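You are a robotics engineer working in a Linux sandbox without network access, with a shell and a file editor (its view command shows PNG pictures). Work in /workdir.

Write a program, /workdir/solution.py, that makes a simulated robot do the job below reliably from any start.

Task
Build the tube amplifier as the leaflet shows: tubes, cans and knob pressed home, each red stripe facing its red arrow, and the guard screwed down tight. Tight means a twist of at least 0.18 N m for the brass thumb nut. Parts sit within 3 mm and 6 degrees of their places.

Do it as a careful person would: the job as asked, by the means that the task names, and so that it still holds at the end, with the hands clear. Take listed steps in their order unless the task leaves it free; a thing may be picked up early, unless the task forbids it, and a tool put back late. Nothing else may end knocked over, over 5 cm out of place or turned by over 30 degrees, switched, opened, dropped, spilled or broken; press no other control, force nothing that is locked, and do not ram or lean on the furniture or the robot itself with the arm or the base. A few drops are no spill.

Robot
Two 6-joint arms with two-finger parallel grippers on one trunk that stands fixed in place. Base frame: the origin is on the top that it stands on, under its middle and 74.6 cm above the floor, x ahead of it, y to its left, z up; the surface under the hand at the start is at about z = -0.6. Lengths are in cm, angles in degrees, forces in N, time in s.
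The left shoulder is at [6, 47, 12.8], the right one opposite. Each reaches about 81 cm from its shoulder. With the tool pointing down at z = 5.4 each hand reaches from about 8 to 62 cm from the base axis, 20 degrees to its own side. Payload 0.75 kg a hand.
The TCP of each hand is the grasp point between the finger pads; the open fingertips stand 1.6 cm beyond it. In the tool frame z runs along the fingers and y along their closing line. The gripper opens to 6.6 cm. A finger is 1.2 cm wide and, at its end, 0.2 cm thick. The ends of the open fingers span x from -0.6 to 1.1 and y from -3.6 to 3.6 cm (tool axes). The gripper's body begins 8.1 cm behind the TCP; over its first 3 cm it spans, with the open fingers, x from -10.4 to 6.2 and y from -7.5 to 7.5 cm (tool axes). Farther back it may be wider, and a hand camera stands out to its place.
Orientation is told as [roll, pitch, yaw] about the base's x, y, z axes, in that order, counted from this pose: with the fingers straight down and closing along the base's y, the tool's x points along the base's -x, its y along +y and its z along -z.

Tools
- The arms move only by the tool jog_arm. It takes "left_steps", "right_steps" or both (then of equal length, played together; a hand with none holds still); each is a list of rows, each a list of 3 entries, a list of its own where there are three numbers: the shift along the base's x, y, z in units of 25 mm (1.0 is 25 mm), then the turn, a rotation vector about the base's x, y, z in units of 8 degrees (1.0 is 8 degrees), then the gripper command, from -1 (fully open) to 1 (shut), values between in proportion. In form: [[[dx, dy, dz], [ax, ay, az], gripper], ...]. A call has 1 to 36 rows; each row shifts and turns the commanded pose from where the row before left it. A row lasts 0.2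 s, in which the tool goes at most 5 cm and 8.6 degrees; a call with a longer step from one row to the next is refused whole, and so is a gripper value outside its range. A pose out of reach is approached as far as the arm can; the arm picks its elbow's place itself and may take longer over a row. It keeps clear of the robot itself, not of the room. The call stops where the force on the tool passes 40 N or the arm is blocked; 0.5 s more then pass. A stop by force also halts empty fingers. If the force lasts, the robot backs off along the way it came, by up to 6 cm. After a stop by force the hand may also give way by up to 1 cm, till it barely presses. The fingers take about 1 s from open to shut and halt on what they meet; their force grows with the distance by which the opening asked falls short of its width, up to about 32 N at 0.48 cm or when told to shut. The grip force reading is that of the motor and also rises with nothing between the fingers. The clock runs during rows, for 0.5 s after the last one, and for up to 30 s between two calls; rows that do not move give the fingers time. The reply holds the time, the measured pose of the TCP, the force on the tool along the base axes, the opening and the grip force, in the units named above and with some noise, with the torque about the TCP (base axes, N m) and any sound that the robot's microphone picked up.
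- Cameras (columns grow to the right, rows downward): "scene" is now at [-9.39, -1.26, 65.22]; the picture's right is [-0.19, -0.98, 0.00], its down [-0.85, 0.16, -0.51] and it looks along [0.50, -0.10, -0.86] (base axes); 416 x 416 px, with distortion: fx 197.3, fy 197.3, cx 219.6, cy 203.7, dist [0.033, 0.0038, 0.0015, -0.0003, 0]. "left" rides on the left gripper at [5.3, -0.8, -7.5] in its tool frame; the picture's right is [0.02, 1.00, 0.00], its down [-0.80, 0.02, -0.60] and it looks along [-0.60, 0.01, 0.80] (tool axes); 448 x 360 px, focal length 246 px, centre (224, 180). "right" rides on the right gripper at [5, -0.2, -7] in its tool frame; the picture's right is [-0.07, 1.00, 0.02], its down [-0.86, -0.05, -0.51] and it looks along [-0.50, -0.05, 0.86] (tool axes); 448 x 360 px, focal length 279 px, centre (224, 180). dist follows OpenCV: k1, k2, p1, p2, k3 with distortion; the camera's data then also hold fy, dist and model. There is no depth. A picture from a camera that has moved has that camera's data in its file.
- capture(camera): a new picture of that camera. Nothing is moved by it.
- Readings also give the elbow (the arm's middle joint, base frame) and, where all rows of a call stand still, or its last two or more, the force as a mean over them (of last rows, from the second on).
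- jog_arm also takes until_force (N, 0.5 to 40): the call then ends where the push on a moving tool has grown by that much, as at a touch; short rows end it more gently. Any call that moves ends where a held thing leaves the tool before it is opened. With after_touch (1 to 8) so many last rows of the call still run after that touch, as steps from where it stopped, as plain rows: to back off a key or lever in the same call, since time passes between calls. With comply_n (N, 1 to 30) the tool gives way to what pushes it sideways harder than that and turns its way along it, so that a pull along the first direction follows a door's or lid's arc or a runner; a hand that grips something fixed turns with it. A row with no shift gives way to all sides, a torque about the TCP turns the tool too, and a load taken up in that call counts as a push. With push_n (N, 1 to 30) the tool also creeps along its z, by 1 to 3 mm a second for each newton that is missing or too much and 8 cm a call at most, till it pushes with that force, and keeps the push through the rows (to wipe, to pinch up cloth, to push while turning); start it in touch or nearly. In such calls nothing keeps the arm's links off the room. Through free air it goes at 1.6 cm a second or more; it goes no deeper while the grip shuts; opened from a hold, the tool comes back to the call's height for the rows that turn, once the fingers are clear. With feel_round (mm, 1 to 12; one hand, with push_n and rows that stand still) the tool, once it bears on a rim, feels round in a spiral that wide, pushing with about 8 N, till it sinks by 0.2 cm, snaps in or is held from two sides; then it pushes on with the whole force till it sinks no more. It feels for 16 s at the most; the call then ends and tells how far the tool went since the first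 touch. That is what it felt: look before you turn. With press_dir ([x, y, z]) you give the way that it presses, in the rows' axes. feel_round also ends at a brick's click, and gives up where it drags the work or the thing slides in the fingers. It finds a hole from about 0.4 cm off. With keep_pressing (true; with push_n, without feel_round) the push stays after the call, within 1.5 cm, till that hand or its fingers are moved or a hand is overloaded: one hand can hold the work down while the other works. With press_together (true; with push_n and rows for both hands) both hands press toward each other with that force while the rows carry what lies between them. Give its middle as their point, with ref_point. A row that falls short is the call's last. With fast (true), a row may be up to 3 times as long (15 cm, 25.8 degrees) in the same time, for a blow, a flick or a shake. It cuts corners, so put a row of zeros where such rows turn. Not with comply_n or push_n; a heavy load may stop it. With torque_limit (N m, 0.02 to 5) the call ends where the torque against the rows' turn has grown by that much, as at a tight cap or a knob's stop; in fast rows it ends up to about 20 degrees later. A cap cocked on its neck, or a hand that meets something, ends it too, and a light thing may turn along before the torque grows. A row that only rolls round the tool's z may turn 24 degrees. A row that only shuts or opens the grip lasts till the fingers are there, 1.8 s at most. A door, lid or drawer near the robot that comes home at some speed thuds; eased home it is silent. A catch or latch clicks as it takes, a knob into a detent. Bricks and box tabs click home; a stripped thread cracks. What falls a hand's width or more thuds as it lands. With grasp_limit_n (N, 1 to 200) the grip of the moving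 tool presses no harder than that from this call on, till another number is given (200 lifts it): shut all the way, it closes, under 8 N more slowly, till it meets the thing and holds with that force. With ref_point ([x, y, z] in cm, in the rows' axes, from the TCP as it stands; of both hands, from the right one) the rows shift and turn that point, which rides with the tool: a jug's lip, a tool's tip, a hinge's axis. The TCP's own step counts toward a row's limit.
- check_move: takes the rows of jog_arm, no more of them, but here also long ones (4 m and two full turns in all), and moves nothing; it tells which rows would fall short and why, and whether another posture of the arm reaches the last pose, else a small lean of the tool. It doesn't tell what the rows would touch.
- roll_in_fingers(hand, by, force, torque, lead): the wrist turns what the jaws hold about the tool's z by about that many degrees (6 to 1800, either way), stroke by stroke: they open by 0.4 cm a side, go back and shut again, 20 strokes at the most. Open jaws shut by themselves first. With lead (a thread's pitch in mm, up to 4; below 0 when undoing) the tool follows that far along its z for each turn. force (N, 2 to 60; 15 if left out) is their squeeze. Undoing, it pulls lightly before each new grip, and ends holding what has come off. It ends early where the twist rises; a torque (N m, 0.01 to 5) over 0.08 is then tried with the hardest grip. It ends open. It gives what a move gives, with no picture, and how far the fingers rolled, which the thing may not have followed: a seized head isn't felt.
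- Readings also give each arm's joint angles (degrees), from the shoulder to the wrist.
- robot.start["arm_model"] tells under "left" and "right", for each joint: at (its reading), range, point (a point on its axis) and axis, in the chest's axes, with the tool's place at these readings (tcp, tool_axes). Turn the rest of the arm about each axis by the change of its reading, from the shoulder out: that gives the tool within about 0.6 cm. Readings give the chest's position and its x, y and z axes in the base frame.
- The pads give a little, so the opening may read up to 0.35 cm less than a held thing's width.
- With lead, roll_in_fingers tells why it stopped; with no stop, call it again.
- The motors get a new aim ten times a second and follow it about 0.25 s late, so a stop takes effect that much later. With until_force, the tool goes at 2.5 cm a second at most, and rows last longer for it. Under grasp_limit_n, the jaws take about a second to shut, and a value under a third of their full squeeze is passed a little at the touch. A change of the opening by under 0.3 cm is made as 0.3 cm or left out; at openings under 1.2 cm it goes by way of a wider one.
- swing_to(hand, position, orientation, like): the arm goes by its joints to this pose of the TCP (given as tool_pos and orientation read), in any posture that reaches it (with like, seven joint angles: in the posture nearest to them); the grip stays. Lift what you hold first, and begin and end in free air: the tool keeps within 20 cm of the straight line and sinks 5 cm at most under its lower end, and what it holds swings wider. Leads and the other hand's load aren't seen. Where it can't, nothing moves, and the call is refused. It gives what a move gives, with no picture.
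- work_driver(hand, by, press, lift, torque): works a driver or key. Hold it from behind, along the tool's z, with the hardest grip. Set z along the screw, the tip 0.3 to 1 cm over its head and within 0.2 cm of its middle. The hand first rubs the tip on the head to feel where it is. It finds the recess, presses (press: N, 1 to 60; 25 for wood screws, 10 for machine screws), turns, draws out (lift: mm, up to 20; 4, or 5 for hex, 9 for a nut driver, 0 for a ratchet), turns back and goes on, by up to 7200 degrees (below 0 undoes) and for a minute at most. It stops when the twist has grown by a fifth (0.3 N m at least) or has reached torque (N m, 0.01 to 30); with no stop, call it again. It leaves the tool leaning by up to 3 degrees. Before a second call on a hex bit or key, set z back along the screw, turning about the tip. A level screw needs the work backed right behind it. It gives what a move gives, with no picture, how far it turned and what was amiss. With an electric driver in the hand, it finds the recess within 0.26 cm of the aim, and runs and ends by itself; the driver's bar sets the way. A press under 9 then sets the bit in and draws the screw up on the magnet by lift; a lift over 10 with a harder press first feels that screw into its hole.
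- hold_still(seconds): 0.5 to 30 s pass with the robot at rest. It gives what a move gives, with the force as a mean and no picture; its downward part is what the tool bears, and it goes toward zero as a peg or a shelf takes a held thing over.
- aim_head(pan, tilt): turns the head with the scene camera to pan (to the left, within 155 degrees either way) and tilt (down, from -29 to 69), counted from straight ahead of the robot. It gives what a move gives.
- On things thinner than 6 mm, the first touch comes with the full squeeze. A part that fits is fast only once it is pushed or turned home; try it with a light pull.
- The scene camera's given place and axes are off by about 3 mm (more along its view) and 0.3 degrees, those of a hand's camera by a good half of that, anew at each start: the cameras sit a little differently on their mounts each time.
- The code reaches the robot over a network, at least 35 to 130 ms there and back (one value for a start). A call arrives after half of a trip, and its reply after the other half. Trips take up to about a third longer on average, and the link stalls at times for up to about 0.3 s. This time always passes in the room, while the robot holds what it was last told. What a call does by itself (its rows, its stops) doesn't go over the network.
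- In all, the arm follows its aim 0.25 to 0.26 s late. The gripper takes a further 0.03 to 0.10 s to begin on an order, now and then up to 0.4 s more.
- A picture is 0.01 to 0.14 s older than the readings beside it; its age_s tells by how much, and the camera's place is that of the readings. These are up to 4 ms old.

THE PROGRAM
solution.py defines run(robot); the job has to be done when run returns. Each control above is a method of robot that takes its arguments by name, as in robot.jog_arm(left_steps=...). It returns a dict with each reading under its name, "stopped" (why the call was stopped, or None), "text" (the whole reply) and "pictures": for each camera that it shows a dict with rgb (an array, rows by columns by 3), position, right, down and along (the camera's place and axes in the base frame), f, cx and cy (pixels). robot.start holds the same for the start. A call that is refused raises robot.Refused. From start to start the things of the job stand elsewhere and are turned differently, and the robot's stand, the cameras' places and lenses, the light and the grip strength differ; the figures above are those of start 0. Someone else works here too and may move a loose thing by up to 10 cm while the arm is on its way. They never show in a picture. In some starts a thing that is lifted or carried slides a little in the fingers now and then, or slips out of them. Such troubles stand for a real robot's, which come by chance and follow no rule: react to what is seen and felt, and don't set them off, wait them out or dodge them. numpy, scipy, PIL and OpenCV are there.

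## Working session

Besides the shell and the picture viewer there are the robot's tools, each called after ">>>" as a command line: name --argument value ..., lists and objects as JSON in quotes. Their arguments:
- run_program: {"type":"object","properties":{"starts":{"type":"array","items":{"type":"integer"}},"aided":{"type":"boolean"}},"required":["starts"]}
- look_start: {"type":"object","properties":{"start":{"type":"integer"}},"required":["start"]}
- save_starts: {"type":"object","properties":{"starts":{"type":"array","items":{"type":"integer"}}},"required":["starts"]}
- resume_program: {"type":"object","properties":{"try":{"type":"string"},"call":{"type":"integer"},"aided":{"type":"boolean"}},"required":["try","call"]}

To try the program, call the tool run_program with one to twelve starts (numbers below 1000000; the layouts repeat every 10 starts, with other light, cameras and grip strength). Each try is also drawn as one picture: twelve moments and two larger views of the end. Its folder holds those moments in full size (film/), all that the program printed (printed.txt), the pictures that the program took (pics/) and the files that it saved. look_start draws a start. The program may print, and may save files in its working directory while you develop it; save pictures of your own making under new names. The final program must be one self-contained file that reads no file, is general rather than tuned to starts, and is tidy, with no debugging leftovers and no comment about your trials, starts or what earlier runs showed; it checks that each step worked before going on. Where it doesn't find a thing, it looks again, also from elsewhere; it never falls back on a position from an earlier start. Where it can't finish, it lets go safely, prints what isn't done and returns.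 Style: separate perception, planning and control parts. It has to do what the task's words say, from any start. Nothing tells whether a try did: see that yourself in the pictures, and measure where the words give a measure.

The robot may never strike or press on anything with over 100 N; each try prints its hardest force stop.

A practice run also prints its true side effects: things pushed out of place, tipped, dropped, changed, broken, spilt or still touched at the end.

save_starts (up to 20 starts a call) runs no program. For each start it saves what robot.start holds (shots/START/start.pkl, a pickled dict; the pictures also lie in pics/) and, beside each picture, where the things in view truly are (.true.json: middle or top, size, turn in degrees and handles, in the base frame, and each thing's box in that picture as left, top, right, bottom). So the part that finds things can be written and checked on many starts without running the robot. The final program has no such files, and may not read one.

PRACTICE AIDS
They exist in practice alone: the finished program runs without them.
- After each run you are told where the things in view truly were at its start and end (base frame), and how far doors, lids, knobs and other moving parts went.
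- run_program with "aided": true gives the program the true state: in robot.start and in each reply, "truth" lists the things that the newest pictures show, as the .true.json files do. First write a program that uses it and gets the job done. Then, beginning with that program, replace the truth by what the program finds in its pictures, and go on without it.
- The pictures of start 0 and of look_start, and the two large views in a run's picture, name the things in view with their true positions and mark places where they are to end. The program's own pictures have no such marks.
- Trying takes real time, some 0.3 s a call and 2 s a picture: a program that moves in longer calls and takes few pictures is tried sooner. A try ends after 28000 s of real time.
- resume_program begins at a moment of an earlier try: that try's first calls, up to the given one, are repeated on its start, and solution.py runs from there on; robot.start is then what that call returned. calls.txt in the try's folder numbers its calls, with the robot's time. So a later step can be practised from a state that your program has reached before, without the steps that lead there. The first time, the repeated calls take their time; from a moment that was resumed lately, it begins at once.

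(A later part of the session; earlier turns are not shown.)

```bash
cd /workdir && cat src/85_fitting.py src/90_assembly.py
```

```text
# ======================================================================================
# Control: putting parts into their seats and fastening them
# ======================================================================================

class Fitter:
    FEEL, PUSH, PRESS = 6, 18, 42     # N with which a part is felt into its seat, pushed, and pressed on its top
    SNUG, TIGHT = 0.09, 0.28          # N m
    # where the seat is felt for, along and across the finger pads
    SEARCH = ((0, 0), (0.2, 0), (-0.2, 0), (0.1, 0.17), (-0.1, -0.17), (-0.1, 0.17), (0.1, -0.17), (0.4, 0), (-0.4, 0),
              (0.3, 0.2), (-0.3, 0.2), (-0.3, -0.2), (0.3, -0.2), (0, 0.36), (0, -0.36))

    def __init__(self, handler):
        self.handler = handler
        self.rig, self.lookout, self.planner, self.world = handler.rig, handler.lookout, handler.planner, handler.world

    def line_up(self, arm, seat):
        """Brings the held part over its seat; returns its pose in the seat as this hand sees it."""
        for last_try in (False, True):
            goal = self.planner.seating(arm, seat).pose
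            self.rig.park(self.rig.other(arm))
            self.rig.reach(arm, shift(z=seat.entry + 1.8) @ goal @ arm.grip)
            view = self.lookout.look(arm)
            drift = self.lookout.drift(view)
            show(view, [arm.load.kind, CHASSIS], [arm.load.pose, self.world.chassis], "hover")  #dev
            if not seat.kind.slender:
                self.lookout.measure_hold(arm, [view])
            if drift is not None:
                return shift_by(origin(drift @ goal - goal) * [1, 1, 0]) @ goal
            if last_try:
                return goal
            self.rig.park(arm)
            self.lookout.find_chassis_again(self.rig.other(arm))

    def feel(self, arm, mouth, hover, depth):
        """Lets the held part down toward a tool pose and so far beyond. Returns how far below it it gets."""
        tip = apply(inverse(arm.grip), self.world.scale * arm.load.kind.leads().mean(0))
        arm.settle(arm.above(mouth, hover), tip)
        log("  hover", true_state(arm.robot, arm.load))  #dev
        arm.dip(origin(arm.pose - mouth)[2] + depth, self.FEEL)
        return origin(mouth - arm.pose)[2]

    def enter(self, arm, seat, goal):
        """Touches the seat's rim with the held part, then feels for the place where it goes deeper."""
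        mouth = shift(z=self.world.scale * seat.entry) @ goal @ arm.grip
        across = unit(mouth[:3, 1] * [1, 1, 0])
        beside = shift_by(self.planner.roomier_side(arm, mouth, 0.6 * across)) @ mouth
        arm.glide(arm.above(beside, 0.8), speed=0.5, rest=3)
        mouth = shift(z=-np.clip(self.feel(arm, beside, 0.8, 0.6), -0.7, 0.6)) @ mouth
        log("  rim", rel(arm, goal)[:3], true_state(arm.robot, arm.load))  #dev
        for along, aside in self.SEARCH:
            if arm.snapped:
                return
            arm.rise(origin(mouth - arm.pose)[2] + 0.55)
            spot = shift_by(along * np.cross(across, Z) + aside * across) @ mouth
            depth = self.feel(arm, spot, 0.5, seat.play + 0.2)
            log("  felt", round(depth, 2), rel(arm, goal)[:3], true_state(arm.robot, arm.load))  #dev
            if arm.snapped or depth > max(seat.play - 0.35, seat.play / 2):
                return
        arm.rise(1.5)
        raise Setback(f"the {seat.name} did not go in")

    def insert(self, arm, seat):
        """Puts the held part into its seat and lets go of it."""
        part, goal = arm.load, self.line_up(arm, seat)
        arm.snapped = False
        self.enter(arm, seat, goal)
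        height = origin(part.pose - goal)[2]
        if height > 2:
            arm.glide(shift(z=0.9) @ goal @ arm.grip, speed=0.7, rest=2)
        if seat.fastening != "screw":
            pressed = seat.fastening == "press"
            arm.dip(origin(part.pose - goal)[2] + 0.5, self.PUSH if pressed else 3, firm=pressed)
        log("  pushed", rel(arm, goal)[:3], true_state(arm.robot, part))  #dev
        arm.load, part.seat, part.pose = None, seat, goal
        part.fast, arm.snapped = arm.snapped and seat.fastening == "press", False
        self.handler.let_go(arm)
        log("  released", true_state(arm.robot, part))  #dev

    def secure(self, part):
        """Makes sure that a part in its seat is home, by the means that the seat calls for."""
        if not part.fast:
            {"press": self.press_home, "rest": self.check_rest, "screw": self.screw_down}[part.seat.fastening](part)
        if not part.fast:
            raise Setback(f"the {part.seat.name} is not home", part)

    def check_rest(self, part):
        part.fast = self.lookout.confirm(part) and self.world.misplacement(part, part.seat) < 0.45

    def press_home(self, part):
        """Presses on the part's top with the fingertips, ever harder, till it snaps in."""
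        top = self.world.scale * (part.kind.length - (0.15 if part.kind.wires else 0)) * Z
        holds = np.concatenate([turn("z", np.arange(0, 360, 15)) @ grip_pose(top, lean, 0) for lean in range(-30, 31, 5)])
        pick = self.planner.access(part, holds, 0.8)
        if np.isinf(pick.cost):
            raise Setback(f"no hand can get at the {part.seat.name}")
        arm, tool = pick.arm, part.pose @ pick.grip
        log("  top", arm.hand, desc(pick.grip))  #dev
        self.rig.park(self.rig.other(arm))
        arm.set_opening(pick.opening)
        self.rig.reach(arm, tool @ shift(z=-2.4))
        tool = self.as_seen(arm, shift(z=0.4) @ tool)
        arm.glide(arm.above(tool, 0.9), speed=0.4, rest=3)
        arm.settle(arm.above(tool, 0.9), FINGER[0, 0] * Z, tolerance=0.08)
        arm.dip(2.2, self.PRESS, firm=True)
        part.fast, arm.snapped = arm.snapped, False
        arm.back_off()
        log("  pressed", true_state(arm.robot, part))  #dev

    def as_seen(self, arm, tool):
        """A tool pose at the chassis, moved to where this hand's camera shows the chassis to be."""
        drift = self.lookout.drift(self.lookout.look(arm))
        if drift is None:
            self.rig.park(arm)
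            self.lookout.find_chassis_again(arm)
            raise Setback("the chassis was not in its place")
        return shift_by(origin(drift @ tool - tool) * [1, 1, 0]) @ tool

    def straddle(self, part, turning):
        """Puts the open fingers round a nut, a little above the guard, whose height they feel."""
        _, arm, way, opening = turning
        guard = [solid for other in self.world.parts if other.kind is GUARD for solid in self.world.shape_of(other)]
        tools = arm.kinematics.tool(way)
        tool = tools[np.argmin(clearance(carry(shift(z=-0.5) @ tools, finger_balls(opening)), guard, 1.0))]
        self.rig.park(self.rig.other(arm))
        arm.set_opening(opening)
        self.rig.reach(arm, shift(z=Planner.NUT_LIFT) @ tool)
        tool = self.as_seen(arm, tool)
        arm.settle(shift(z=Planner.NUT_LIFT) @ tool, tolerance=0.1, tries=2)
        arm.glide(arm.above(tool, 0.4), speed=0.5, rest=2)
        arm.dip(1.3, 3)
        log("  straddle", arm.hand, len(way), round(angle_between(axis_of(tool), -Z)), origin(arm.pose - tool))  #dev
        tool = shift(z=np.clip(origin(arm.pose - tool)[2] + 0.35, -0.45, 0.45)) @ tool
        arm.rise(0.35)
        return tool

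    def tighten(self, arm, room):
        """Turns the held nut in small steps, through `room` degrees at most. True once it is tight."""
        step, twist = 1.0, 0.0
        while room > 0 and twist < self.TIGHT:
            before, twist, room = twist, arm.roll(step, 0.5), room - step
            log("      tw", round(step, 1), round(twist, 2), arm.torque[2])  #dev
            step = np.clip((self.TIGHT + 0.02 - twist) * step / max(twist - before, 1e-3), 0.5, min(2 * step, 3.0))
        return twist >= self.TIGHT

    def screw_down(self, part):
        """Runs the nut down with a light grip, stroke by stroke, then tightens it with a firm one.
        The way in which each stroke draws the hand aside tells where the rod truly is."""
        turning = self.planner.turning(part)
        _, arm, way, opening = turning
        tool, span, snug = self.straddle(part, turning), abs(way[-1, 5] - way[0, 5]), False
        pads = (FINGER[0, 0] - 0.5) * Z
        for _ in range(int(12 * 360 / span) + 2):
            arm.roll(arm.kinematics.side * (way[0, 5] - arm.q[5]))
            arm.relax()
            tool = tool @ turn("z", heading((inverse(tool) @ arm.pose)[:3, 0]))
            arm.settle(tool, pads, tolerance=0.06, tries=3)
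            arm.set_opening(0.0, grasp_limit_n=200 if snug else 10)
            if arm.opening < 1.5:
                break
            if snug:
                part.fast, snug = self.tighten(arm, 60), False
            else:
                arm.dip(0.25, 1)
                before = apply(arm.pose, pads)
                twist = arm.roll(span)
                snug = twist > self.SNUG
                chord = (apply(arm.pose, pads) - before) * [1, 1, 0]
                axis = before + (chord + np.cross(chord, Z) / np.tan(np.radians(span / 2))) / 2
                log("    turn", round(twist, 2), arm.torque[2], arm.reply[arm.hand + "_grip_force"], before - apply(tool, pads), apply(arm.pose, pads) - before, true_state(arm.robot, part))  #dev
                tool = shift_by(np.clip(axis - apply(tool, pads), -0.2, 0.2) * [0.8, 0.8, 0]) @ tool
            arm.relax()
            arm.set_opening(opening)
            if part.fast:
                break
        arm.set_opening(opening, grasp_limit_n=200)
        arm.glide(shift(z=Planner.NUT_LIFT) @ arm.pose, speed=0.6)
        log("  screwed", true_state(arm.robot, part))  #dev
# ======================================================================================
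# The job
# ======================================================================================

class Assembly:
    ATTEMPTS = 6

    def __init__(self, robot):
        self.rig = Rig(robot)
        self.lookout = Lookout(self.rig)
        self.mishaps = Setback, robot.Refused
        self.world = self.handler = self.fitter = None

    def prepare(self):
        for arm in self.rig.arms.values():
            arm.follow([PARKED])
        TAG[0] = "cal"  #dev
        self.lookout.find_work()
        TAG[0] = "survey"  #dev
        self.lookout.find_parts()
        self.world = self.rig.world
        self.handler = Handler(self.rig, self.lookout, Planner(list(self.rig.arms.values()), self.world))
        self.fitter = Fitter(self.handler)

    def fill(self, seat):
        """Gets a part home in this seat, recovering from setbacks."""
        TAG[0] = seat.name; log("==", seat.name, self.rig.robot.n, self.rig.robot.clock, len(_SHOWN))  #dev
        doubtful = None
        for attempt in range(self.ATTEMPTS):
            try:
                if doubtful:
                    self.trace(doubtful, seat)
                    doubtful = None
                if attempt in (2, 4):
                    self.handler.empty_hands()
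                if not self.world.occupant(seat):
                    self.fitter.insert(self.handler.bring(seat), seat)
                return self.fitter.secure(self.world.occupant(seat))
            except self.mishaps as mishap:
                print(f"{seat.name}: {mishap}")
                log("SETBACK", self.rig.robot.n, len(_SHOWN), mishap, [f.name for f in traceback.extract_tb(mishap.__traceback__)][1:])  #dev
                doubtful = getattr(mishap, "part", None) or doubtful
        raise Setback(f"the {seat.name} could not be fitted")

    def trace(self, part, seat):
        """Finds out what has become of a part that was meant for the seat."""
        world = self.world
        if part not in world.parts:
            return
        if norm(origin(part.pose - world.seat_pose(seat))[:2]) < 1.5:
            part.pose = world.seat_pose(seat)
            if self.lookout.confirm(part):
                part.seat = seat if world.misplacement(part, seat) < 0.45 else None
                return
        self.lookout.search_near(part)

    def withdraw(self):
        """Sets down what is still held and takes both hands away from the work."""
        steps = [self.handler.empty_hands] if self.handler else []
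        steps += [lambda arm=arm: self.rig.park(arm) for arm in self.rig.arms.values() if self.rig.world]
        for step in steps:
            try:
                step()
            except self.mishaps as mishap:
                print(f"While withdrawing: {mishap}")

    def unfinished(self):
        done = [part.seat for part in self.world.parts if part.fast] if self.world else []
        return [seat.name for seat in SEATS if not any(seat is other for other in done)]


def run(robot):
    assembly = Assembly(robot)
    try:
        assembly.prepare()
        for seat in SEATS:
            assembly.fill(seat)
    except assembly.mishaps as mishap:
        print(f"Giving up: {mishap}")
    assembly.withdraw()
    unfinished = assembly.unfinished()
    print("Not done: " + ", ".join(unfinished) if unfinished else "The amplifier is built.")
```

```bash
cd /workdir && cat src/52_grasps.py src/80_handling.py
```

```text
# ======================================================================================
# Planning: how a part gets from where it lies to its seat
# ======================================================================================

def grip_pose(point, lean, reach):
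    """The tool in a part's frame, closing along y. It leans from above toward -x, and the
    fingertips reach so far beyond the point."""
    return shift_by(point) @ turn("y", 180 - lean) @ shift(-FINGER_MIDDLE, 0, reach - FINGER[0, 0])


def reach_within(depth, lean):
    """How far fingers that lean may reach if no corner of them is to go deeper than this."""
    return (depth - 0.6 * abs(np.sin(np.radians(lean)))) / np.cos(np.radians(lean))


def grip_styles(kind, scale):
    """Ways to hold a part, apart from its symmetries: tool pose, width, how insecure the hold is,
    and how ill it suits the seating."""
    leans = np.array([-36, -26, -17, -9, 0, 9, 17, 26, 36])
    if kind is GUARD:
        return [(grip_pose([x, 0, 0.25], lean, reach), 2 * scale * GUARD.HALF_WIDTH, cost + (x / 7) ** 2,
                 (lean / 30) ** 2 + (x / 5) ** 2)
                for x in (-8, -4, 0, 4, 8) for lean in leans
                for reach, cost in ((1.0, 0.0), (reach_within(0.2, lean), 1.5 + abs(lean) / 6))]
    styles = []
    if kind.pins:
        top = max(z1 for z0, _, z1, _, _ in kind.bands() if z1 - z0 > 2)
        styles += [(top - 0.9, lean, 1.0, 0.0, (lean / 18) ** 2) for lean in leans]
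        heights = [1.0, top - 0.9]
    elif kind is PILLAR:
        styles += [(9.5, lean, 1.0, 0.0, 1.0) for lean in leans]
        styles += [(height, side * lean, 1.1, 0.0, height / 9) for height in (3.5, 6.5)
                   for side in (-1, 1) for lean in (45, 60, 75)]
        heights = [7.5]
    else:
        middle = kind.length / 2
        styles += [(middle, end + lean, reach_within(scale * middle - 0.35, lean), abs(lean) / 60,
                    np.inf if end else (lean / 18) ** 2) for end in (0, 180) for lean in leans]
        heights = [middle]
    for height, side in itertools.product(heights, (-90, 90)):
        depth = scale * kind.radius_at(height) - 0.3
        styles += [(height, side + lean, reach_within(depth, lean), 0.2 + abs(lean) / 60, np.inf)
                   for lean in (-32, -16, 0, 16, 32)]
        styles += [(height, side, 1.1, 0.0, np.inf), (height, side, 0.3, 1.2, np.inf)]
    return [(grip_pose(scale * height * Z, lean, reach), 2 * scale * kind.radius_at(height), cost, seating)
            for height, lean, reach, cost, seating in styles]


def shortfall(gaps, least, ample):
    """The cost of gaps: none where they are ample, boundless below the least."""
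    return np.where(gaps < least, np.inf, np.clip((ample - gaps) / (ample - least), 0, 1) ** 2)


class Grips:
    """All the ways to hold one kind of part. Arrays have a row for each symmetry and a column
    for each style."""

    def __init__(self, kind, scale):
        body = [solid.scaled(scale) for solid in kind.solids()]
        styles = [style for style in grip_styles(kind, scale) if clearance(carry(style[0], PALM_BALLS), body) > 0.3]
        poses, self.widths, self.costs, self.seating = map(np.array, zip(*styles))
        self.symmetries = sized(kind.symmetries(), scale)
        self.poses = self.symmetries[:, None] @ poses
        self.hand = hand_balls(self.widths.max() + 1.0)
        self.passing = np.array([self.passing_costs(pose).min(0) for pose in poses])

    def passing_costs(self, given):
        """What it costs the other hand to take over with each grip from the given one."""
        giver = carry(given, self.hand)
        gaps = []
        for poses in self.poses:
            taker = carry(poses, self.hand)
            apart = cdist(taker[..., :3].reshape(-1, 3), giver[:, :3]) - giver[:, 3]
            gaps.append((apart.min(1).reshape(len(poses), -1) - taker[..., 3]).min(1))
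        crowding = shortfall(angle_between(axis_of(self.poses), axis_of(given)), 55, 90)
        return 2.0 + self.costs + crowding + 2 * shortfall(np.array(gaps), 0.25, 1.0)


Pick = namedtuple("Pick", "cost part arm grip opening")
Handover = namedtuple("Handover", "cost grip meeting")
Placing = namedtuple("Placing", "cost pose")
Turning = namedtuple("Turning", "cost arm way opening")


def cheapest(options):
    return min(options, key=lambda option: option.cost, default=Placing(np.inf, None))


class Planner:
    """Chooses arms and grips by what they cost on the way to a seat."""

    BACK_OFF = shift(z=-5.5)
    NUT_LIFT = 2.8
    SETTING_DOWN = 2.0
    # how much wider than a part the fingers come down, how far to its side, and the risk of that
    APPROACHES = ((2.0, 0.0, 0.0), (1.0, 0.0, 0.5), (0.5, 0.0, 1.5), (1.0, 0.5, 2.0), (1.0, -0.5, 2.0),
                  (0.6, 0.65, 3.0), (0.6, -0.65, 3.0))

    def __init__(self, arms, world):
        self.arms, self.world = arms, world
        self.known_grips = {}
        spins = twist(np.pad(Rotation.random(500, 0).as_rotvec(degrees=True), ((0, 0), (3, 0))))
        self.midair = (shift(*grid([20, 27, 34], [-14, 0, 14], [9, 13, 18, 26]))[:, None] @ spins).reshape(-1, 4, 4)

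    def grips(self, kind):
        if kind not in self.known_grips:
            self.known_grips[kind] = Grips(kind, self.world.scale)
        return self.known_grips[kind]

    def way_costs(self, arm, stations, opening, solids, least, ample):
        """What it costs the arm to pass through tool poses (first axis), by joint limits and gaps."""
        q = arm.kinematics.joints(np.array(stations))
        costs = (shortfall(arm.kinematics.slack(q).min(0), 1.5, 14)
                 + shortfall(-np.nan_to_num(np.ptp(q, axis=0)[..., 3]), -70, -25))
        usable = np.isfinite(costs)
        gaps = Space(arm.kinematics, solids, opening).gaps(q[:, usable], ample).min(0)
        costs[usable] += shortfall(gaps, least, ample) + 0.15 * effort(q[0, usable] - PARKED)
        return costs

    def seating_costs(self, arm, part, seat, grips):
        """What it costs the arm to seat the part when it holds it with each of these grips."""
        tools = self.world.seat_pose(seat) @ grips
        stations = [shift(z=lift) @ tools for lift in np.linspace(0, seat.entry + 1.5, 3)] + [tools @ shift(z=-3)]
        opening = self.grips(part.kind).widths.max() + 0.8
        return 2 * self.way_costs(arm, stations, opening, self.world.obstacles(part), 0.1, 0.7)

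    def prospects(self, part, seat):
        """For each arm and grip, the least cost from holding the part so to having it seated."""
        grips = self.grips(part.kind)
        costs = {}
        for arm in self.arms:
            costs[arm] = grips.seating + self.seating_costs(arm, part, seat, grips.poses)
            if not (part.kind.keyed and part.oriented):
                costs[arm][:] = costs[arm].min(0)
        for giver, taker in [self.arms, self.arms[::-1]] * 2:
            ahead = costs[taker].min(0)
            costs[giver] = np.minimum(costs[giver], (grips.passing + ahead).min(1))
            if part.kind.squat:
                from_above = np.where(np.isfinite(grips.seating), 0, np.inf)
                costs[giver] = np.minimum(costs[giver], from_above + self.SETTING_DOWN + (ahead + grips.costs).min())
        return costs

    def picks(self, part, prospects):
        """Ways to take hold of a part where it rests, the best one first."""
        grips, world = self.grips(part.kind), self.world
        yielding = [other for other in world.parts if other is not part and other.yields]
        firm, soft = world.obstacles(part, *yielding), [solid for other in yielding for solid in world.shape_of(other)]
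        picks = []
        for (room, aside, risk), arm in itertools.product(self.APPROACHES, self.arms):
            if cheapest(picks).cost < risk + min(costs.min() for costs in prospects.values()):
                break
            opening, holds = grips.widths.max() + room, grips.poses @ shift(y=aside)
            tools = part.pose @ holds
            stations = np.array([tools, tools @ shift(z=-1.5), tools @ self.BACK_OFF, shift(z=3) @ tools])
            tipping = 4 * np.maximum(np.abs(tools[..., 2, 1]) - 0.13, 0)
            cramped = np.maximum(18.5 - norm((apply(tools, -7 * Z) - arm.kinematics.shoulder)[..., :2]), 0)
            costs = self.way_costs(arm, stations, opening, firm, -0.12, 0.4)
            costs += prospects[arm] + grips.costs + tipping + 1.5 * cramped + risk
            for index in map(tuple, np.argwhere(costs < costs.min() + 6)):
                brushing = 0.5 - clearance(carry(stations[:2, *index], hand_balls(opening)), soft, 0.5).min()
                picks.append(Pick(costs[index] + 4 * brushing, part, arm, holds[index], opening))
        return sorted(picks, key=lambda pick: pick.cost)

    def seatings(self, arm, seat):
        """The poses in its seat into which the arm can bring what it holds, however it is turned there."""
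        part, grips = arm.load, self.grips(arm.load.kind)
        misfits = untwist((inverse(grips.poses) @ arm.grip).reshape(-1, 4, 4)) / [1, 1, 1, 12, 12, 12]
        style = np.argmin(norm(misfits)) % len(grips.costs)
        costs = grips.seating[style] + self.seating_costs(arm, part, seat, grips.symmetries @ arm.grip)
        return [Placing(*entry) for entry in zip(costs, self.world.seat_pose(seat) @ grips.symmetries)]

    def seating(self, arm, seat):
        """The best pose in its seat for what the arm holds. The first one has the stripe at the arrow."""
        return cheapest(self.seatings(arm, seat)[:1 if arm.load.oriented else None])

    def access(self, part, holds, opening):
        """The best arm and pose among these for a hand to come at a part in its seat."""
        stations = [part.pose @ holds @ shift(z=-back) for back in (0, 2, 5.5)]
        options = []
        for arm in self.arms:
            costs = (2 * self.way_costs(arm, stations, opening, self.world.obstacles(part), 0.1, 0.7)
                     + (angle_between(axis_of(stations[0]), -Z) / 18) ** 2)
            options.append(Pick(costs.min(), part, arm, holds[np.argmin(costs)], opening))
        return cheapest(options)

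    def roomier_side(self, arm, tool, offset):
        """The offset or its opposite: the one by which the hand has more room to be moved aside."""
        q = arm.kinematics.joints(shift_by([offset, -offset]) @ tool)
        gaps = Space(arm.kinematics, self.world.obstacles(arm.load), arm.opening).gaps(np.nan_to_num(q), 1.0)
        return (offset, -offset)[np.argmax(np.minimum(gaps, arm.kinematics.slack(q) / 5))]

    def stroke(self, part, arm, q, opening):
        """The longest clockwise turn that the wrist has room for round a part: its joint angles on the way."""
        way = np.tile(q, (65, 1))
        way[:, 5] = arm.kinematics.offset[5] + arm.kinematics.side * np.linspace(-160, 160, len(way))
        free = Space(arm.kinematics, self.world.obstacles(part), opening).gaps(way, 0.3) > 0.1
        runs = np.split(np.arange(len(way)), np.flatnonzero(~free))
        longest = max((run[free[run]] for run in runs), key=len)
        spare = max(len(longest) - 55, 0) // 2
        return way[longest[spare:len(longest) - spare]]

    def turning(self, part):
        """The arm and grip, as upright as can be, with which the wrist turns a part in its seat."""
        opening, top = self.grips(part.kind).widths.max() + 0.9, self.world.scale * part.kind.length
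        for lean in range(0, 25, 3):
            tips = 0.35 + (opening / 2 + 0.4) * np.sin(np.radians(lean))
            holds = (shift(z=(top + tips) / 2) @ turn("z", np.arange(0, 360, 15)) @ turn("y", 180 - lean)
                     @ shift(z=(top - tips) / 2 - FINGER[0, 0]))
            options = []
            for arm in self.arms:
                q = arm.kinematics.joints(np.array([shift(z=lift) @ part.pose @ holds for lift in (0, self.NUT_LIFT)]))
                slack = arm.kinematics.slack(q * (1 - Arm.ROLL)).min(0)
                way = self.stroke(part, arm, q[0, np.argmax(slack)], opening) if slack.max() > 1 else []
                if len(way) > 18:
                    options.append(Turning(-slack.max(), arm, way, opening))
            if options:
                return cheapest(options)
        raise Setback(f"no hand can turn the {part.kind.name}")

    def resting_places(self, arm):
        """Poses on free, level ground at which the arm can leave what it holds, the best one first."""
        part, world = arm.load, self.world
        symmetries = self.grips(part.kind).symmetries
        attitudes = np.concatenate([sized(poses[0], world.scale) @ symmetries for _, poses in part.kind.attitudes()])
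        attitude = attitudes[np.argmin(axis_of(attitudes @ arm.grip)[:, 2])]
        body = landmarks(part.kind, world.scale, attitude)
        if part.kind is GUARD:
            attitude = shift(z=-body[:, 2].min()) @ attitude
        spots = free_spots(world, (24, 0), (13, 44), [part], 2.0)
        poses = shift_by(spots)[:, None] @ turn("z", np.arange(0, 360, 30)) @ attitude
        rim = apply(poses @ inverse(attitude), body + unit(body - body[0]))
        level = np.abs(world.ground(rim) - spots[:, None, None, 2]).max(-1) < 0.1
        poses = poses[level]
        room = clearance(carry(poses, world.balls_of(part)), STAND + world.fixtures()[2:] + world.shapes(part), 4.0)
        stations = [poses @ arm.grip, poses @ arm.grip @ self.BACK_OFF]
        costs = (3 * shortfall(room, 0.5, 4.0)
                 + self.way_costs(arm, stations, arm.opening + 1.2, world.obstacles(part), -0.9, 0.3)
                 + np.max([norm(origin(poses) - other.kinematics.shoulder) for other in self.arms], 0) / 8)
        return [Placing(costs[k], poses[k]) for k in np.argsort(costs)[:np.isfinite(costs).sum()]]

    def setting_down(self, arm, prospects):
        """The best place to leave the held part for a new grip, by what it costs from there on."""
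        part, held_at, options = arm.load, arm.load.pose, []
        for place in self.resting_places(arm):
            if len(options) < 3 and all(norm(origin(place.pose - other.pose)) > 5 for other in options):
                part.pose = place.pose
                options.append(Placing(self.SETTING_DOWN + cheapest(self.picks(part, prospects)).cost, place.pose))
        part.pose = held_at
        return cheapest(options)

    def meeting(self, giver, taker, grip):
        """The cheapest pose of the part, low over the open table, at which both hands can hold it."""
        part = giver.load
        poses = self.midair @ shift_by(-origin(grip))
        costs = origin(poses @ grip)[:, 2] / 12
        holds = ((giver, giver.grip), (taker, grip))
        for arm, hold in holds:
            q = arm.kinematics.joints(poses @ hold)
            costs += shortfall(arm.kinematics.slack(q), 6, 25) + 0.4 * effort(np.nan_to_num(q - PARKED))
        order = np.argsort(costs)[:min(np.isfinite(costs).sum(), 700)]
        poses, costs = poses[order], costs[order]
        solids = self.world.obstacles(part)
        for arm, hold in holds:
            costs += self.way_costs(arm, [poses @ hold, poses @ hold @ self.BACK_OFF], 5.0, solids, 1.7, 3.0)
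        return cheapest(map(Placing, costs + self.holding_costs(giver, poses), poses))

    def holding_costs(self, arm, poses):
        """How ill poses suit the held part, by its room and by what its hand's camera has behind it."""
        part, world = arm.load, self.world
        middles = apply(poses, landmarks(part.kind, world.scale, np.eye(4))[0])
        return (shortfall(clearance(carry(poses, world.balls_of(part)), world.obstacles(part)), 2.0, 3.0)
                + 0.7 * world.clutter(middles, unit(origin(poses @ arm.grip @ arm.mount) - middles)))

    def showing(self, arm, sides):
        """The best pose in which to show the held part to the other hand's camera. One of the
        sides, given in the tool's frame, is to face upward before a plain backdrop."""
        part, world = arm.load, self.world
        poses = self.midair @ shift_by(-landmarks(part.kind, world.scale, np.eye(4))[0])
        q = arm.kinematics.joints(poses @ arm.grip)
        watcher = next(other for other in self.arms if other is not arm)
        options = []
        for side in sides:
            ways = (poses @ arm.grip)[:, :3, :3] @ side
            usable = (ways[:, 2] > 0.5) & (arm.kinematics.slack(q) > 5)
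            middles, ways, shown = origin(self.midair[usable]), ways[usable], poses[usable]
            costs = (self.way_costs(arm, [shown @ arm.grip], arm.opening, world.obstacles(part), 1.7, 3.0)
                     + self.holding_costs(arm, shown) + 1.5 * world.clutter(middles, ways) + middles[:, 2] / 12
                     + 0.3 * effort(q[usable] - arm.q) - 0.5 * dot(ways, unit(watcher.kinematics.shoulder - middles)))
            options += map(Placing, costs, shown)
        return cheapest(options)

    def handover(self, giver, taker, prospects):
        """The best way to pass the part on."""
        grips = self.grips(giver.load.kind)
        costs = (grips.passing_costs(giver.grip) + prospects[taker]).ravel()
        options = []
        for index in np.argsort(costs)[:min(np.isfinite(costs).sum(), 40)]:
            grip = grips.poses.reshape(-1, 4, 4)[index]
            extra, meeting = self.meeting(giver, taker, grip)
            if np.isfinite(extra):
                options.append(Handover(costs[index] + 0.3 * extra, grip, meeting))
            if len(options) == 5:
                break
        return cheapest(options)
# ======================================================================================
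# Control: picking up, passing on and setting down
# ======================================================================================

def squared_up(kind, pose, tool):
    """The pose that a part takes when flat fingers shut on it."""
    pads = tool @ shift(FINGER_MIDDLE, 0, 0.7)
    local = inverse(pads) @ pose
    spine = 0 if kind is GUARD else 2
    along = local[:3, spine]
    touched = origin(local) - along * (origin(local) @ along)
    turned = twist([0, 0, 0, *np.degrees(np.cross(along, unit(along * [1, 0, 1])))])
    return pads @ shift_by(touched * [1, 0, 1]) @ turned @ shift_by(-touched) @ local


class Handler:
    """Gets a part into a hand that holds it fit for its seat."""

    def __init__(self, rig, lookout, planner):
        self.rig, self.lookout, self.planner, self.world = rig, lookout, planner, rig.world
        self.misses = []     # tool poses at which the fingers did not get hold of a part

    def approach(self, pick):
        """Takes the open hand in front of a part and looks whether it is still there."""
        _, part, arm, grip, opening = pick
        arm.asked_opening = min(opening, FULL_OPENING)
        self.rig.reach(arm, part.pose @ grip @ Planner.BACK_OFF)
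        view, screens, point = self.lookout.look(arm), self.world.screens(part), origin(part.pose @ grip)
        pivot = inverse(part.pose) @ frame(point, point - view.eye, view.pose[:3, 0])
        pose = search_pose(part.kind, self.world.scale, part.pose, [view], [0.2, 0.2, 0.05, 0.5, 0.5, 2], pivot,
                           screens).pose
        seen = likeness(part.kind, self.world.scale, pose, [view], screens) > part.kind.doubt * 0.6
        log("  take: off", untwist(inverse(part.pose @ grip) @ pose @ grip), round(likeness(part.kind, self.world.scale, pose, [view], screens), 2))  #dev
        show(view, part.kind, pose, "take")  #dev
        if seen:
            part.pose = pose
        return seen

    def grasp(self, pick):
        _, part, arm, grip, _ = pick
        tool = part.pose @ grip
        self.misses.append(tool)
        arm.glide(tool @ shift(z=-2.6), speed=1.5, rest=2)
        arm.settle(tool @ shift(z=-2.6), tolerance=0.12, tries=2)
        arm.glide(tool, speed=0.6, rest=2)
        log("  at", untwist(inverse(tool) @ arm.pose))  #dev
        if norm(origin(arm.pose - tool)) > 0.7:
            raise Setback(f"the fingers did not get round the {part.kind.name}")
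        arm.set_opening(0.0)
        log("  shut", arm.opening, arm.reply[arm.hand + "_grip_force"])  #dev
        if abs(arm.opening + 0.2 - self.planner.grips(part.kind).widths.mean()) > 0.5:
            self.let_go(arm, pick.opening)
            raise Setback(f"the fingers did not shut on the {part.kind.name}")
        self.misses.pop()
        part.pose = squared_up(part.kind, part.pose, arm.pose)
        arm.hold(part)

    def let_go(self, arm, opening=None):
        arm.relax()
        arm.load = None
        arm.set_opening(opening or arm.opening + 1.1, grasp_limit_n=200)
        arm.back_off()

    def choose(self, seat):
        """The loose part that is easiest to bring to the seat, confirmed by a close look."""
        for _ in range(4):
            if not self.world.loose(seat.kind):
                self.lookout.find_parts()
            parts = self.world.loose(seat.kind)
            part = min(parts, key=lambda part: cheapest(self.picks(part, seat)).cost, default=None)
            if part and self.lookout.confirm(part):
                return part
            if part:
                self.lookout.search_near(part)
        raise Setback(f"no {seat.kind.name} was found")

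    def picks(self, part, seat):
        """Ways to pick a part up, the best one first; those like an earlier miss come later."""
        def cost(pick):
            unlike = [norm(untwist(inverse(miss) @ part.pose @ pick.grip) / [2, 2, 2, 20, 20, 20]) for miss in self.misses]
            return pick.cost + 2 * np.exp(-np.square(unlike)).sum()

        picks = self.planner.picks(part, self.planner.prospects(part, seat))
        return sorted((pick._replace(cost=cost(pick)) for pick in picks), key=lambda pick: pick.cost)

    def pick_up(self, seat):
        """Lifts a part for the seat; returns the arm that holds it."""
        for last_try in (False, True):
            part = self.choose(seat)
            for pick in self.picks(part, seat)[:150]:
                self.rig.park(self.rig.other(pick.arm))
                if pick.arm.admits([part.pose @ pick.grip @ Planner.BACK_OFF, part.pose @ pick.grip]):
                    break
            else:
                raise Setback(f"no hand can get at the {part.kind.name}")
            log("  pick", round(pick.cost, 1), pick.arm.hand, desc(pick.grip), round(pick.opening, 1), origin(part.pose))  #dev
            if self.approach(pick) or last_try:
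                break
        self.grasp(pick)
        pick.arm.glide(shift(z=3) @ pick.arm.pose)
        return pick.arm

    def pass_on(self, giver, handover):
        """Hands the part to the other arm, which is returned."""
        part, taker = giver.load, self.rig.other(giver)
        log("  pass", round(handover.cost, 1), desc(handover.grip), origin(handover.meeting))  #dev
        self.rig.park(taker)
        self.rig.reach(giver, handover.meeting @ giver.grip)
        if part.kind.slender:
            self.lookout.measure_hold(giver, self.lookout.watch(giver))
        pick = Pick(0, part, taker, handover.grip, giver.opening + 1.6)
        self.approach(pick)
        self.grasp(pick)
        self.let_go(giver)
        self.rig.park(giver)
        return taker

    def examine(self, arm):
        """Measures how the part sits in the fingers. A keyed one is turned till its stripe faces a camera."""
        part = arm.load
        if not part.kind.slender:
            self.lookout.measure_hold(arm, [self.lookout.look(arm)])
            return
        sides = [Y, -Y]
        for _ in range(6 if part.kind.keyed else 2):
            showing = self.planner.showing(arm, sides)
            if showing.pose is None:
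                break
            self.rig.park(self.rig.other(arm))
            self.rig.reach(arm, showing.pose @ arm.grip)
            side = max(sides, key=lambda side: arm.pose[2, :3] @ side)
            views = self.lookout.watch(arm, [side])
            measured = self.lookout.measure_hold(arm, views)
            squareness = self.lookout.read_stripe(part, views)
            arm.hold(part)
            if squareness > 0.75 if part.kind.keyed else measured:
                return
            sides = [arm.grip[0, :3] if part.oriented else (inverse(arm.grip) @ turn("z", 135) @ arm.grip)[:3, :3] @ side]
        if part.kind.keyed and not part.oriented:
            raise Setback(f"the stripe of the {part.kind.name} was not seen")

    def set_down(self, arm, pose):
        log("  set down", origin(pose))  #dev
        self.rig.park(self.rig.other(arm))
        self.rig.reach(arm, shift(z=2.5) @ pose @ arm.grip)
        arm.glide(shift(z=0.8) @ pose @ arm.grip, rest=2)
        arm.dip(origin(arm.load.pose - pose)[2] + 0.4, 3)
        self.let_go(arm)

    def empty_hands(self):
        arm = self.rig.holder()
        if arm:
            place = cheapest(self.planner.resting_places(arm))
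            if place.pose is None:
                raise Setback(f"there is no room to set the {arm.load.kind.name} down")
            self.set_down(arm, place.pose)

    def bring(self, seat):
        """Returns an arm that holds a part so that it can put it into the seat."""
        for _ in range(6):
            arm = self.rig.holder() or self.pick_up(seat)
            if np.isfinite(self.planner.seating(arm, seat).cost):
                self.examine(arm)
            seating = self.planner.seating(arm, seat)
            log("  seating cost", round(seating.cost, 1))  #dev
            if seating.cost < 2.5:
                return arm
            prospects = self.planner.prospects(arm.load, seat)
            handover = self.planner.handover(arm, self.rig.other(arm), prospects)
            options = [seating, handover]
            if arm.load.kind.squat or np.isinf(cheapest(options).cost):
                options.append(self.planner.setting_down(arm, prospects))
            best = cheapest(options)
            if np.isinf(best.cost):
                break
            if best is seating:
                return arm
            if best is handover:
                self.pass_on(arm, handover)
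            else:
                self.set_down(arm, best.pose)
        raise Setback(f"no hold was found for the {seat.name}")
```

```bash
cd /workdir && cat src/70_lookout.py src/26_world.py src/22_robot.py
```

```text
# ======================================================================================
# Perception in motion: taking the cameras to where they see
# ======================================================================================

class Lookout:
    """Keeps the world up to date."""

    WORK_MIDDLE, WORK_REACH = (33.0, 0.0), (26.0, 68.0)

    def __init__(self, rig):
        self.rig = rig
        self.world = self.calibration = None

    def look(self, arm):
        """A view from a hand, in which the fingers and the other arm are ruled out."""
        view, other = arm.look(), self.rig.other(arm)
        for hand, side in itertools.product((arm, other), (-1, 1)):
            corners = apply(hand.pose, finger_corners(hand.opening, side))[:16 if hand is arm else None]
            if view.local(corners)[:, 2].min() > 0.5:
                view.blank(corners, 5)
        view.screens = arm_solids(other.kinematics, other.q)[:3] + [PALM.moved(other.pose)]
        return view

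    def overview(self, pan=0.0, tilt=56.0):
        self.rig.robot.aim_head(pan=pan, tilt=tilt)
        picture = self.rig.robot.capture(camera="scene")["pictures"]["scene"]
        return View(picture, camera_pose(picture))

    def find_work(self):
        """Finds the chassis with the head's camera and calibrates both arms on it."""
        rig = self.rig
        rig.unexplored = [box([-100, -150, -10], [150, 150, 13]), box([58, -150, 0], [150, 150, 31])]
        for pan, tilt in ((0, 56), (15, 50), (-15, 62)):
            scene = self.overview(pan, tilt)
            for chassis in rough_poses(scene, CHASSIS, 0.96, [40, 0, 5.5], (20, 45), 10)[:3]:
                board = rough_poses(scene, BOARD, 0.96, origin(chassis) - 5 * Z, (18, 18), 4)[0]
                self.world = rig.world = World(0.96, chassis, board)
                self.calibration = Calibration(rig.arms, self.world)
                arms = sorted(rig.arms.values(), key=lambda arm: norm(arm.kinematics.shoulder - origin(chassis)))
                if all(self.calibrate(arm) for arm in arms):
                    return
        raise Setback("the chassis was not found")

    def calibrate(self, arm, wanted=6):
        """Looks at the chassis from postures that differ widely. False if it does not show."""
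        world = self.world
        q, _ = self.rig.space(arm).viewpoints(arm.mount, origin(world.chassis) + Z, [22, 29, 36], [5, 25, 40, 52])
        q = q[(np.abs(q[:, 3]) < 85) & (np.abs(q[:, 5]) < 140)]
        postures = [q[np.argmin(effort(q - np.median(q, 0)))]]
        while len(postures) < wanted + 3:
            postures.append(q[np.argmax(np.min([effort(q - other) for other in postures], 0))])
        gains, misses = [], 0
        while len(gains) < wanted and misses < (4 if gains else 2):
            choice = np.argmin(effort(np.array(postures[:wanted - len(gains) if gains else 1]) - arm.q))
            self.rig.travel(arm, postures.pop(choice))
            view = self.look(arm)
            fit = find_chassis_near(view, world.scale, world.chassis)
            if fit.support < 0.65 or fit.count < 100:
                misses += 1
                continue
            self.calibration.add(arm, arm.motors, view, CHASSIS, fit)
            self.calibration.solve()
            gains.append(colour_gains(view, world.scale, fit.pose))
        if gains:
            arm.colour_gains = np.median(gains, 0)
        self.rig.park(arm)
        return len(gains) >= wanted - 1

    def sweep(self, arm, points, needs, rng):
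        """Takes pictures till each point has been seen as often as it needs, or no posture helps."""
        space, lens = self.rig.space(arm), self.look(arm)
        own = points[norm(points - arm.kinematics.shoulder) < 62]
        q = np.concatenate([rng.permutation(space.viewpoints(arm.mount, target * [1, 1, 0] + 3 * Z, [27, 31],
                                                             [rng.uniform(8, 30)])[0])[:40]
                            for target in rng.permutation(own)[:40]])
        cameras = arm.camera(q)
        rays = points - origin(cameras)[:, None]
        worth = (sample(lens.clear, lens.pixels(apply(lens.pose @ inverse(cameras), points)))
                 * np.clip((48 - norm(rays)) / 10, 0, 1) * np.clip(-5 * unit(rays)[..., 2] - 3, 0, 1))
        for solid in self.world.screens()[:2] + STAND:
            worth *= [~solid.hides(points, eye) for eye in origin(cameras)]
        shots = []
        while (gains := np.minimum(worth, needs) @ needs).max() > 18:
            best = np.argmax(gains / (1.0 + effort(q - arm.q)))
            self.rig.travel(arm, q[best])
            shots.append((arm, arm.motors, self.look(arm)))
            needs -= np.minimum(worth[best], needs)
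            worth[norm(origin(cameras) - origin(cameras[best])) < 8] *= 0.3
        return shots

    def survey(self):
        """Views of the whole work top. They also refine the calibration."""
        world = self.world
        points = free_spots(world, self.WORK_MIDDLE, self.WORK_REACH, spacing=4.0)
        points = np.concatenate([points + 1.5 * Z, points[::2] + PILLAR.length * Z])
        needs = np.where(world.placed(BOARD.levels(), world.board)[1].distance(points * [1, 1, 0]) < 12, 2.0, 0.7)
        rng = np.random.default_rng(len(self.calibration.sightings))
        shots = []
        for arm in self.rig.arms.values():
            own = (points[:, 1] * arm.kinematics.side < 4)
            shots += self.sweep(arm, points[own], needs[own], rng)
            self.rig.park(arm)
        views = [view for _, _, view in shots]
        board, screens = fit_board(world, views).pose, world.screens()
        for arm, motors, view in shots:
            for shape, pose, hiding in ((BOARD, board, screens), (CHASSIS, world.chassis, screens[6:])):
                if len(visible_edges(shape, world.scale, pose, view, hiding).points) > 40:
                    fit = fit_shape(shape, world.scale, pose, [view], [0.5] * 6, (8, 6, 4, 3, 2), hiding)
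                    if fit.support > 0.7:
                        self.calibration.add(arm, motors, view, shape, fit)
        self.calibration.solve()
        for arm, motors, view in shots:
            view.pose = arm.camera(motors + arm.kinematics.offset)
        return views

    def find_parts(self):
        """Surveys the work top anew and finds the parts that are not in their seats."""
        world = self.world
        views = self.survey()
        world.parts = [part for part in world.parts if part.seat]
        wanted = [seat.kind for seat in SEATS if not world.occupant(seat)]
        spots = free_spots(world, self.WORK_MIDDLE, self.WORK_REACH)
        sights = [sight for kind in dict.fromkeys(wanted) for sight in sights_of(world, kind, views, spots, 12)]
        world.parts += distinct_parts(world, sights, wanted)
        self.rig.unexplored = []
        log("found", [(p.kind.name[:3], origin(p.pose).round().astype(int).tolist(), round(float(p.l), 2)) for p in world.parts if not p.seat])  #dev

    def vantage(self, arm, target, merit, distances=(14, 18, 24, 32), slants=(20, 35, 50, 64, 76)):
        """A view of the target from the side that has the most merit, in a list that is empty if
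        the arm cannot get one."""
        space = self.rig.space(arm)
        q, ways = space.viewpoints(arm.mount, target, distances, slants)
        costs = (0.25 * effort(q - arm.q) + 0.25 * effort(q - PARKED) + norm(ways) / 14 - merit(unit(ways))
                 + 0.5 * shortfall(arm.kinematics.slack(q), 0, 15))
        for posture in q[np.argsort(costs)[:30:10]]:
            if space.route(arm.q, posture) is not None:
                self.rig.travel(arm, posture)
                return [self.look(arm)]
        return []

    def views_round(self, target, count, distances, slants):
        """Views of a place from sides that differ, taken by the nearer arm."""
        arm = min(self.rig.arms.values(), key=lambda arm: norm(arm.kinematics.shoulder - target))
        self.rig.park(self.rig.other(arm))
        views = []

        def novelty(ways):
            return sum(np.minimum(angle_between(ways, view.eye - target), 60) / 25 for view in views)

        for _ in range(count):
            views += self.vantage(arm, target, novelty, distances, slants)
        return views

    def confirm(self, part):
        """Measures a part from close by. False if it is not there."""
        scale, screens = self.world.scale, self.world.screens(part)
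        distances = (24, 30) if part.kind is GUARD else (16, 20, 27)
        views = self.views_round(landmarks(part.kind, scale, part.pose)[0], 2, distances, (10, 25, 35, 45))
        if not views:
            return False
        sight = recognise(part.kind, scale, part.pose, views, screens)
        log("  confirm", round(sight.likeness, 2), origin(sight.pose - part.pose), round(angle_between(axis_of(sight.pose), axis_of(part.pose))))  #dev
        for view in views: show(view, part.kind, sight.pose, "confirm")  #dev
        if sight.likeness < part.kind.doubt:
            return False
        part.pose, part.oriented = sight.pose, False
        self.read_stripe(part, views)
        return True

    def search_near(self, part):
        """Looks for a part round the place where it was last known to be."""
        world = self.world
        world.parts.remove(part)
        place = landmarks(part.kind, world.scale, part.pose)[0]
        place[2] = world.ground(place) + 2
        views = self.views_round(place, 3, (28, 33), (5, 18, 30))
        sights = sights_of(world, part.kind, views, free_spots(world, place, (14, 14)), 6) if views else []
        log("  search", [(round(s.likeness, 2), origin(s.pose).round(1).tolist()) for s in sights[:3]])  #dev
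        world.parts += distinct_parts(world, sights, [part.kind])

    def read_stripe(self, part, views):
        """Turns a keyed part's x axis to its stripe, if that shows. Returns how squarely it did."""
        if not part.kind.keyed:
            return 0.0
        bearing, squareness = stripe_bearing(self.world.scale, part.pose, views, self.world.screens(part))
        if squareness > (0.5 if part.oriented and abs(bearing) < 25 else 0.0):
            part.pose, part.oriented = part.pose @ turn("z", bearing), True
        return squareness

    def drift(self, view):
        """The motion that takes the chassis from where it is known to be to where the view shows it;
        None if it is not near there."""
        world = self.world
        fit = fit_shape(CHASSIS, world.scale, world.chassis, [view], [0.2, 0.2, 0.08, 0.15, 0.15, 0.3], (10, 7, 5, 3, 2),
                        world.screens()[6:])
        log("    chassis", untwist(inverse(world.chassis) @ fit.pose), round(fit.support, 2), fit.count)  #dev
        if fit.count < 40:
            return np.eye(4)
        near = fit.support > 0.6 and norm(origin(fit.pose - world.chassis)) < 0.6
        return fit.pose @ inverse(world.chassis) if near else None

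    def find_chassis_again(self, arm):
        """Measures the place of a chassis that may have been moved, with all that sits on it."""
        world, before = self.world, self.world.chassis
        for guess in rough_poses(self.overview(), CHASSIS, world.scale, origin(before), (13, 13), 10)[0], before:
            self.calibration.add_place(guess)
            if self.calibrate(arm, 4):
                break
        for part in world.parts:
            if part.seat:
                part.pose = world.chassis @ inverse(before) @ part.pose
        log("  chassis again", untwist(inverse(before) @ world.chassis))  #dev

    def watch(self, arm, sides=(Y, -Y)):
        """Views of what an arm holds: its own, and the other hand's from one of the tool's sides."""
        middle = landmarks(arm.load.kind, self.world.scale, arm.load.pose)[0]

        def merit(ways):
            facing = (ways @ arm.pose[:3, :3] @ np.transpose(sides)).max(1)
            return 2 * facing - (ways @ axis_of(arm.load.pose)) ** 2 - self.world.clutter(middle, ways)

        return self.vantage(self.rig.other(arm), middle, merit, slants=(5, 20, 35, 50, 64)) + [self.look(arm)]

    def measure_hold(self, arm, views):
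        """Finds how a part sits between the fingers. False if the views leave that in doubt."""
        part, scale = arm.load, self.world.scale
        screens, pads = self.world.screens(part), arm.grip @ shift(FINGER_MIDDLE, 0, 1.0)
        sights = []
        for spread in [0.15, 0.06, 0.15, 0.6, 2, 0.6], [0.5, 0.08, 0.6, 0.8, 12, 0.8]:
            pose = search_pose(part.kind, scale, part.pose, views, spread, pads, screens).pose
            sights.append(Sight(likeness(part.kind, scale, pose, views, screens), part.kind, pose))
        near, far = sights
        best = far if far.likeness > 1.3 * near.likeness + 0.1 else near
        log("    hold", views[0].index, untwist(inverse(part.pose @ pads) @ best.pose @ pads), round(near.likeness, 2), round(far.likeness, 2), len(views), "err", true_error(arm, part.pose), true_error(arm, best.pose))  #dev
        for view in views: show(view, part.kind, best.pose, "hold")  #dev
        if best.likeness < part.kind.doubt / 2 + 0.06:
            return False
        part.pose = best.pose
        arm.hold(part)
        return True
# ======================================================================================
# Models: what is known of the work
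# ======================================================================================

@dataclass(eq=False)
class Part:
    kind: object
    pose: np.ndarray
    seat: Seat = None           # where it has been put in
    fast: bool = False          # it has snapped in or been tightened there
    oriented: bool = False      # its x axis is known to point at its stripe

    @property
    def yields(self):
        """Whether a finger may brush it without harm."""
        return not self.seat and (self.kind.squat or self.kind is GUARD or abs(self.pose[2, 2]) < 0.6)


@dataclass
class World:
    scale: float
    chassis: np.ndarray
    board: np.ndarray
    parts: list = field(default_factory=list)

    def placed(self, solids, pose):
        return [solid.scaled(self.scale).moved(pose) for solid in solids]

    def shape_of(self, part):
        return self.placed(part.kind.solids(), part.pose)

    def balls_of(self, part):
        return self.scale * part.kind.balls()

    def seat_pose(self, seat):
        return self.chassis @ sized(seat.pose, self.scale)

    def misplacement(self, part, seat):
        """How far the part's farthest point is from where it belongs, however it is turned in the seat."""
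        points = landmarks(part.kind, self.scale, np.eye(4))
        ends = points if part.kind is GUARD else points[5:]
        homes = self.seat_pose(seat) @ sized(part.kind.symmetries(), self.scale)
        return norm(apply(homes, ends) - apply(part.pose, ends)).max(1).min()

    def occupant(self, seat):
        return next((part for part in self.parts if part.seat is seat), None)

    def loose(self, kind):
        return [part for part in self.parts if part.kind is kind and not part.seat]

    def shapes(self, *ignored):
        return [solid for part in self.parts if part not in ignored for solid in self.shape_of(part)]

    def fixtures(self):
        return self.placed(BOARD.solids(), self.board) + self.placed(CHASSIS.solids(), self.chassis)

    def obstacles(self, *ignored):
        return STAND + self.fixtures() + self.shapes(*ignored)

    def screens(self, *ignored):
        """What may hide a part from a camera."""
        return (self.placed([CHASSIS.body(), *CHASSIS.screens()], self.chassis)
                + self.placed(BOARD.screens(), self.board) + self.shapes(*ignored))

    def clutter(self, points, ways):
        """How ill things at these points stand out when seen from along the ways: 0 against the
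        felt, more against the table, and 1 against anything else."""
        behind = points - ways * (points[..., 2:] - origin(self.board)[2]) / np.maximum(ways[..., 2:], 0.01)
        felt = self.placed(BOARD.levels(), self.board)[1].distance(behind) < 0.1
        busy = (np.abs(behind[:, 0] - 31) > 25) | (np.abs(behind[:, 1]) > 45)
        for solid in self.screens():
            busy |= solid.grown(1.5).hides(behind, points - 4 * ways)
        return np.where(busy, 1.0, np.where(felt, 0.0, 0.25))

    def rack_holes(self):
        return apply(self.board, self.scale * (BOARD.RACK + np.array(BOARD.HOLES) * [1, 1, 0]))

    def ground(self, points):
        """The height of the table, board, rack or chassis under each point."""
        heights = np.full(points.shape[:-1], -np.inf)
        for level in self.placed(BOARD.levels()[:3], self.board) + self.placed([CHASSIS.body()], self.chassis):
            inside = (np.abs((points - origin(level.pose)) @ level.pose[:3, :2]) < level.half[:2]).all(-1)
            heights = np.where(inside, origin(level.pose)[2] + level.half[2], heights)
        return heights
# ======================================================================================
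# Models: the robot
# ======================================================================================

FULL_OPENING = 6.6
PARKED = np.array([0.0, -25.0, 95.0, 0.0, 100.0, 0.0])
# cross-sections of a finger in the tool frame: z, least and greatest x, thickness
FINGER = np.array([[1.6, -0.2, 1.0, 0.25], [0.0, -0.8, 1.4, 0.8], [-2.0, -1.6, 2.0, 1.65],
                   [-4.6, -2.7, 2.8, 2.6], [-7.5, -2.0, 2.0, 2.6]])
FINGER_MIDDLE = 0.3
# balls (x, y, z, radius) that cover a link with some room to spare
PALM_BALLS = np.array([[x, y, -10.0, 2.4] for x in (-1.1, 1.1) for y in (-6.3, -3.8, -1.3, 1.3, 3.8, 6.3)]
                      + [[5.0, -0.4, -8.2, 2.0], [-4.5, 0, -11.5, 2.6], [-8.2, -1.1, -11.2, 3.2],
                         [-8.2, 1.1, -11.2, 3.2], [0, 0, -13.0, 4.6], [0, 0, -17.0, 4.6], [0, 0, -20.0, 4.6]])
PALM = box([-10.4, -7.5, -14], [6.5, 7.5, -7])
FOREARM_BALLS = np.array([[0, 0, z, 4.6] for z in np.arange(0.0, 27.0, 4.3)])


def finger_corners(opening, side):
    return np.array([[x, side * (opening / 2 + y), z]
                     for z, low, high, thickness in FINGER[:4] for x in (low, high) for y in (0, thickness)])


def finger_balls(opening):
    balls = []
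    for z in (1.42, 1.0, 0.45, -0.25, -1.2, -2.4, -4.2, -6.2):
        low, high, thickness = (np.interp(-z, -FINGER[:, 0], FINGER[:, k]) for k in (1, 2, 3))
        radius = thickness / 2
        balls += [[x, side * (opening / 2 + radius), z, radius * 1.1] for side in (-1, 1)
                  for x in np.linspace(low + radius * 0.8, high - radius * 0.8, 3)]
    return np.array(balls)


def hand_balls(opening):
    return np.concatenate([finger_balls(opening), PALM_BALLS])


def arm_solids(kinematics, q):
    """A roomy hull of an arm, for the other one to keep clear of."""
    _, upper, fore, _, wrist, tool = kinematics.links(q)
    hand = [box([-4, -7.5, -7], [4, 7.5, 3]), PALM.grown(1.0)]
    return [beam(origin(upper), origin(fore), 7), beam(origin(fore), origin(wrist), 5.5),
            beam(origin(wrist), apply(tool, -12 * Z), 5.5)] + [solid.moved(tool) for solid in hand]


# the head's post and the turrets of the arms
STAND = [post(-2, 0, 7, -2, 5), post(-3, 0, 7, 5, 80)] + [
    solid for y in (-47, 47) for solid in (post(6, y, 9.0, -2, 2.2), post(6, y, 7.5, 0, 17))]
```

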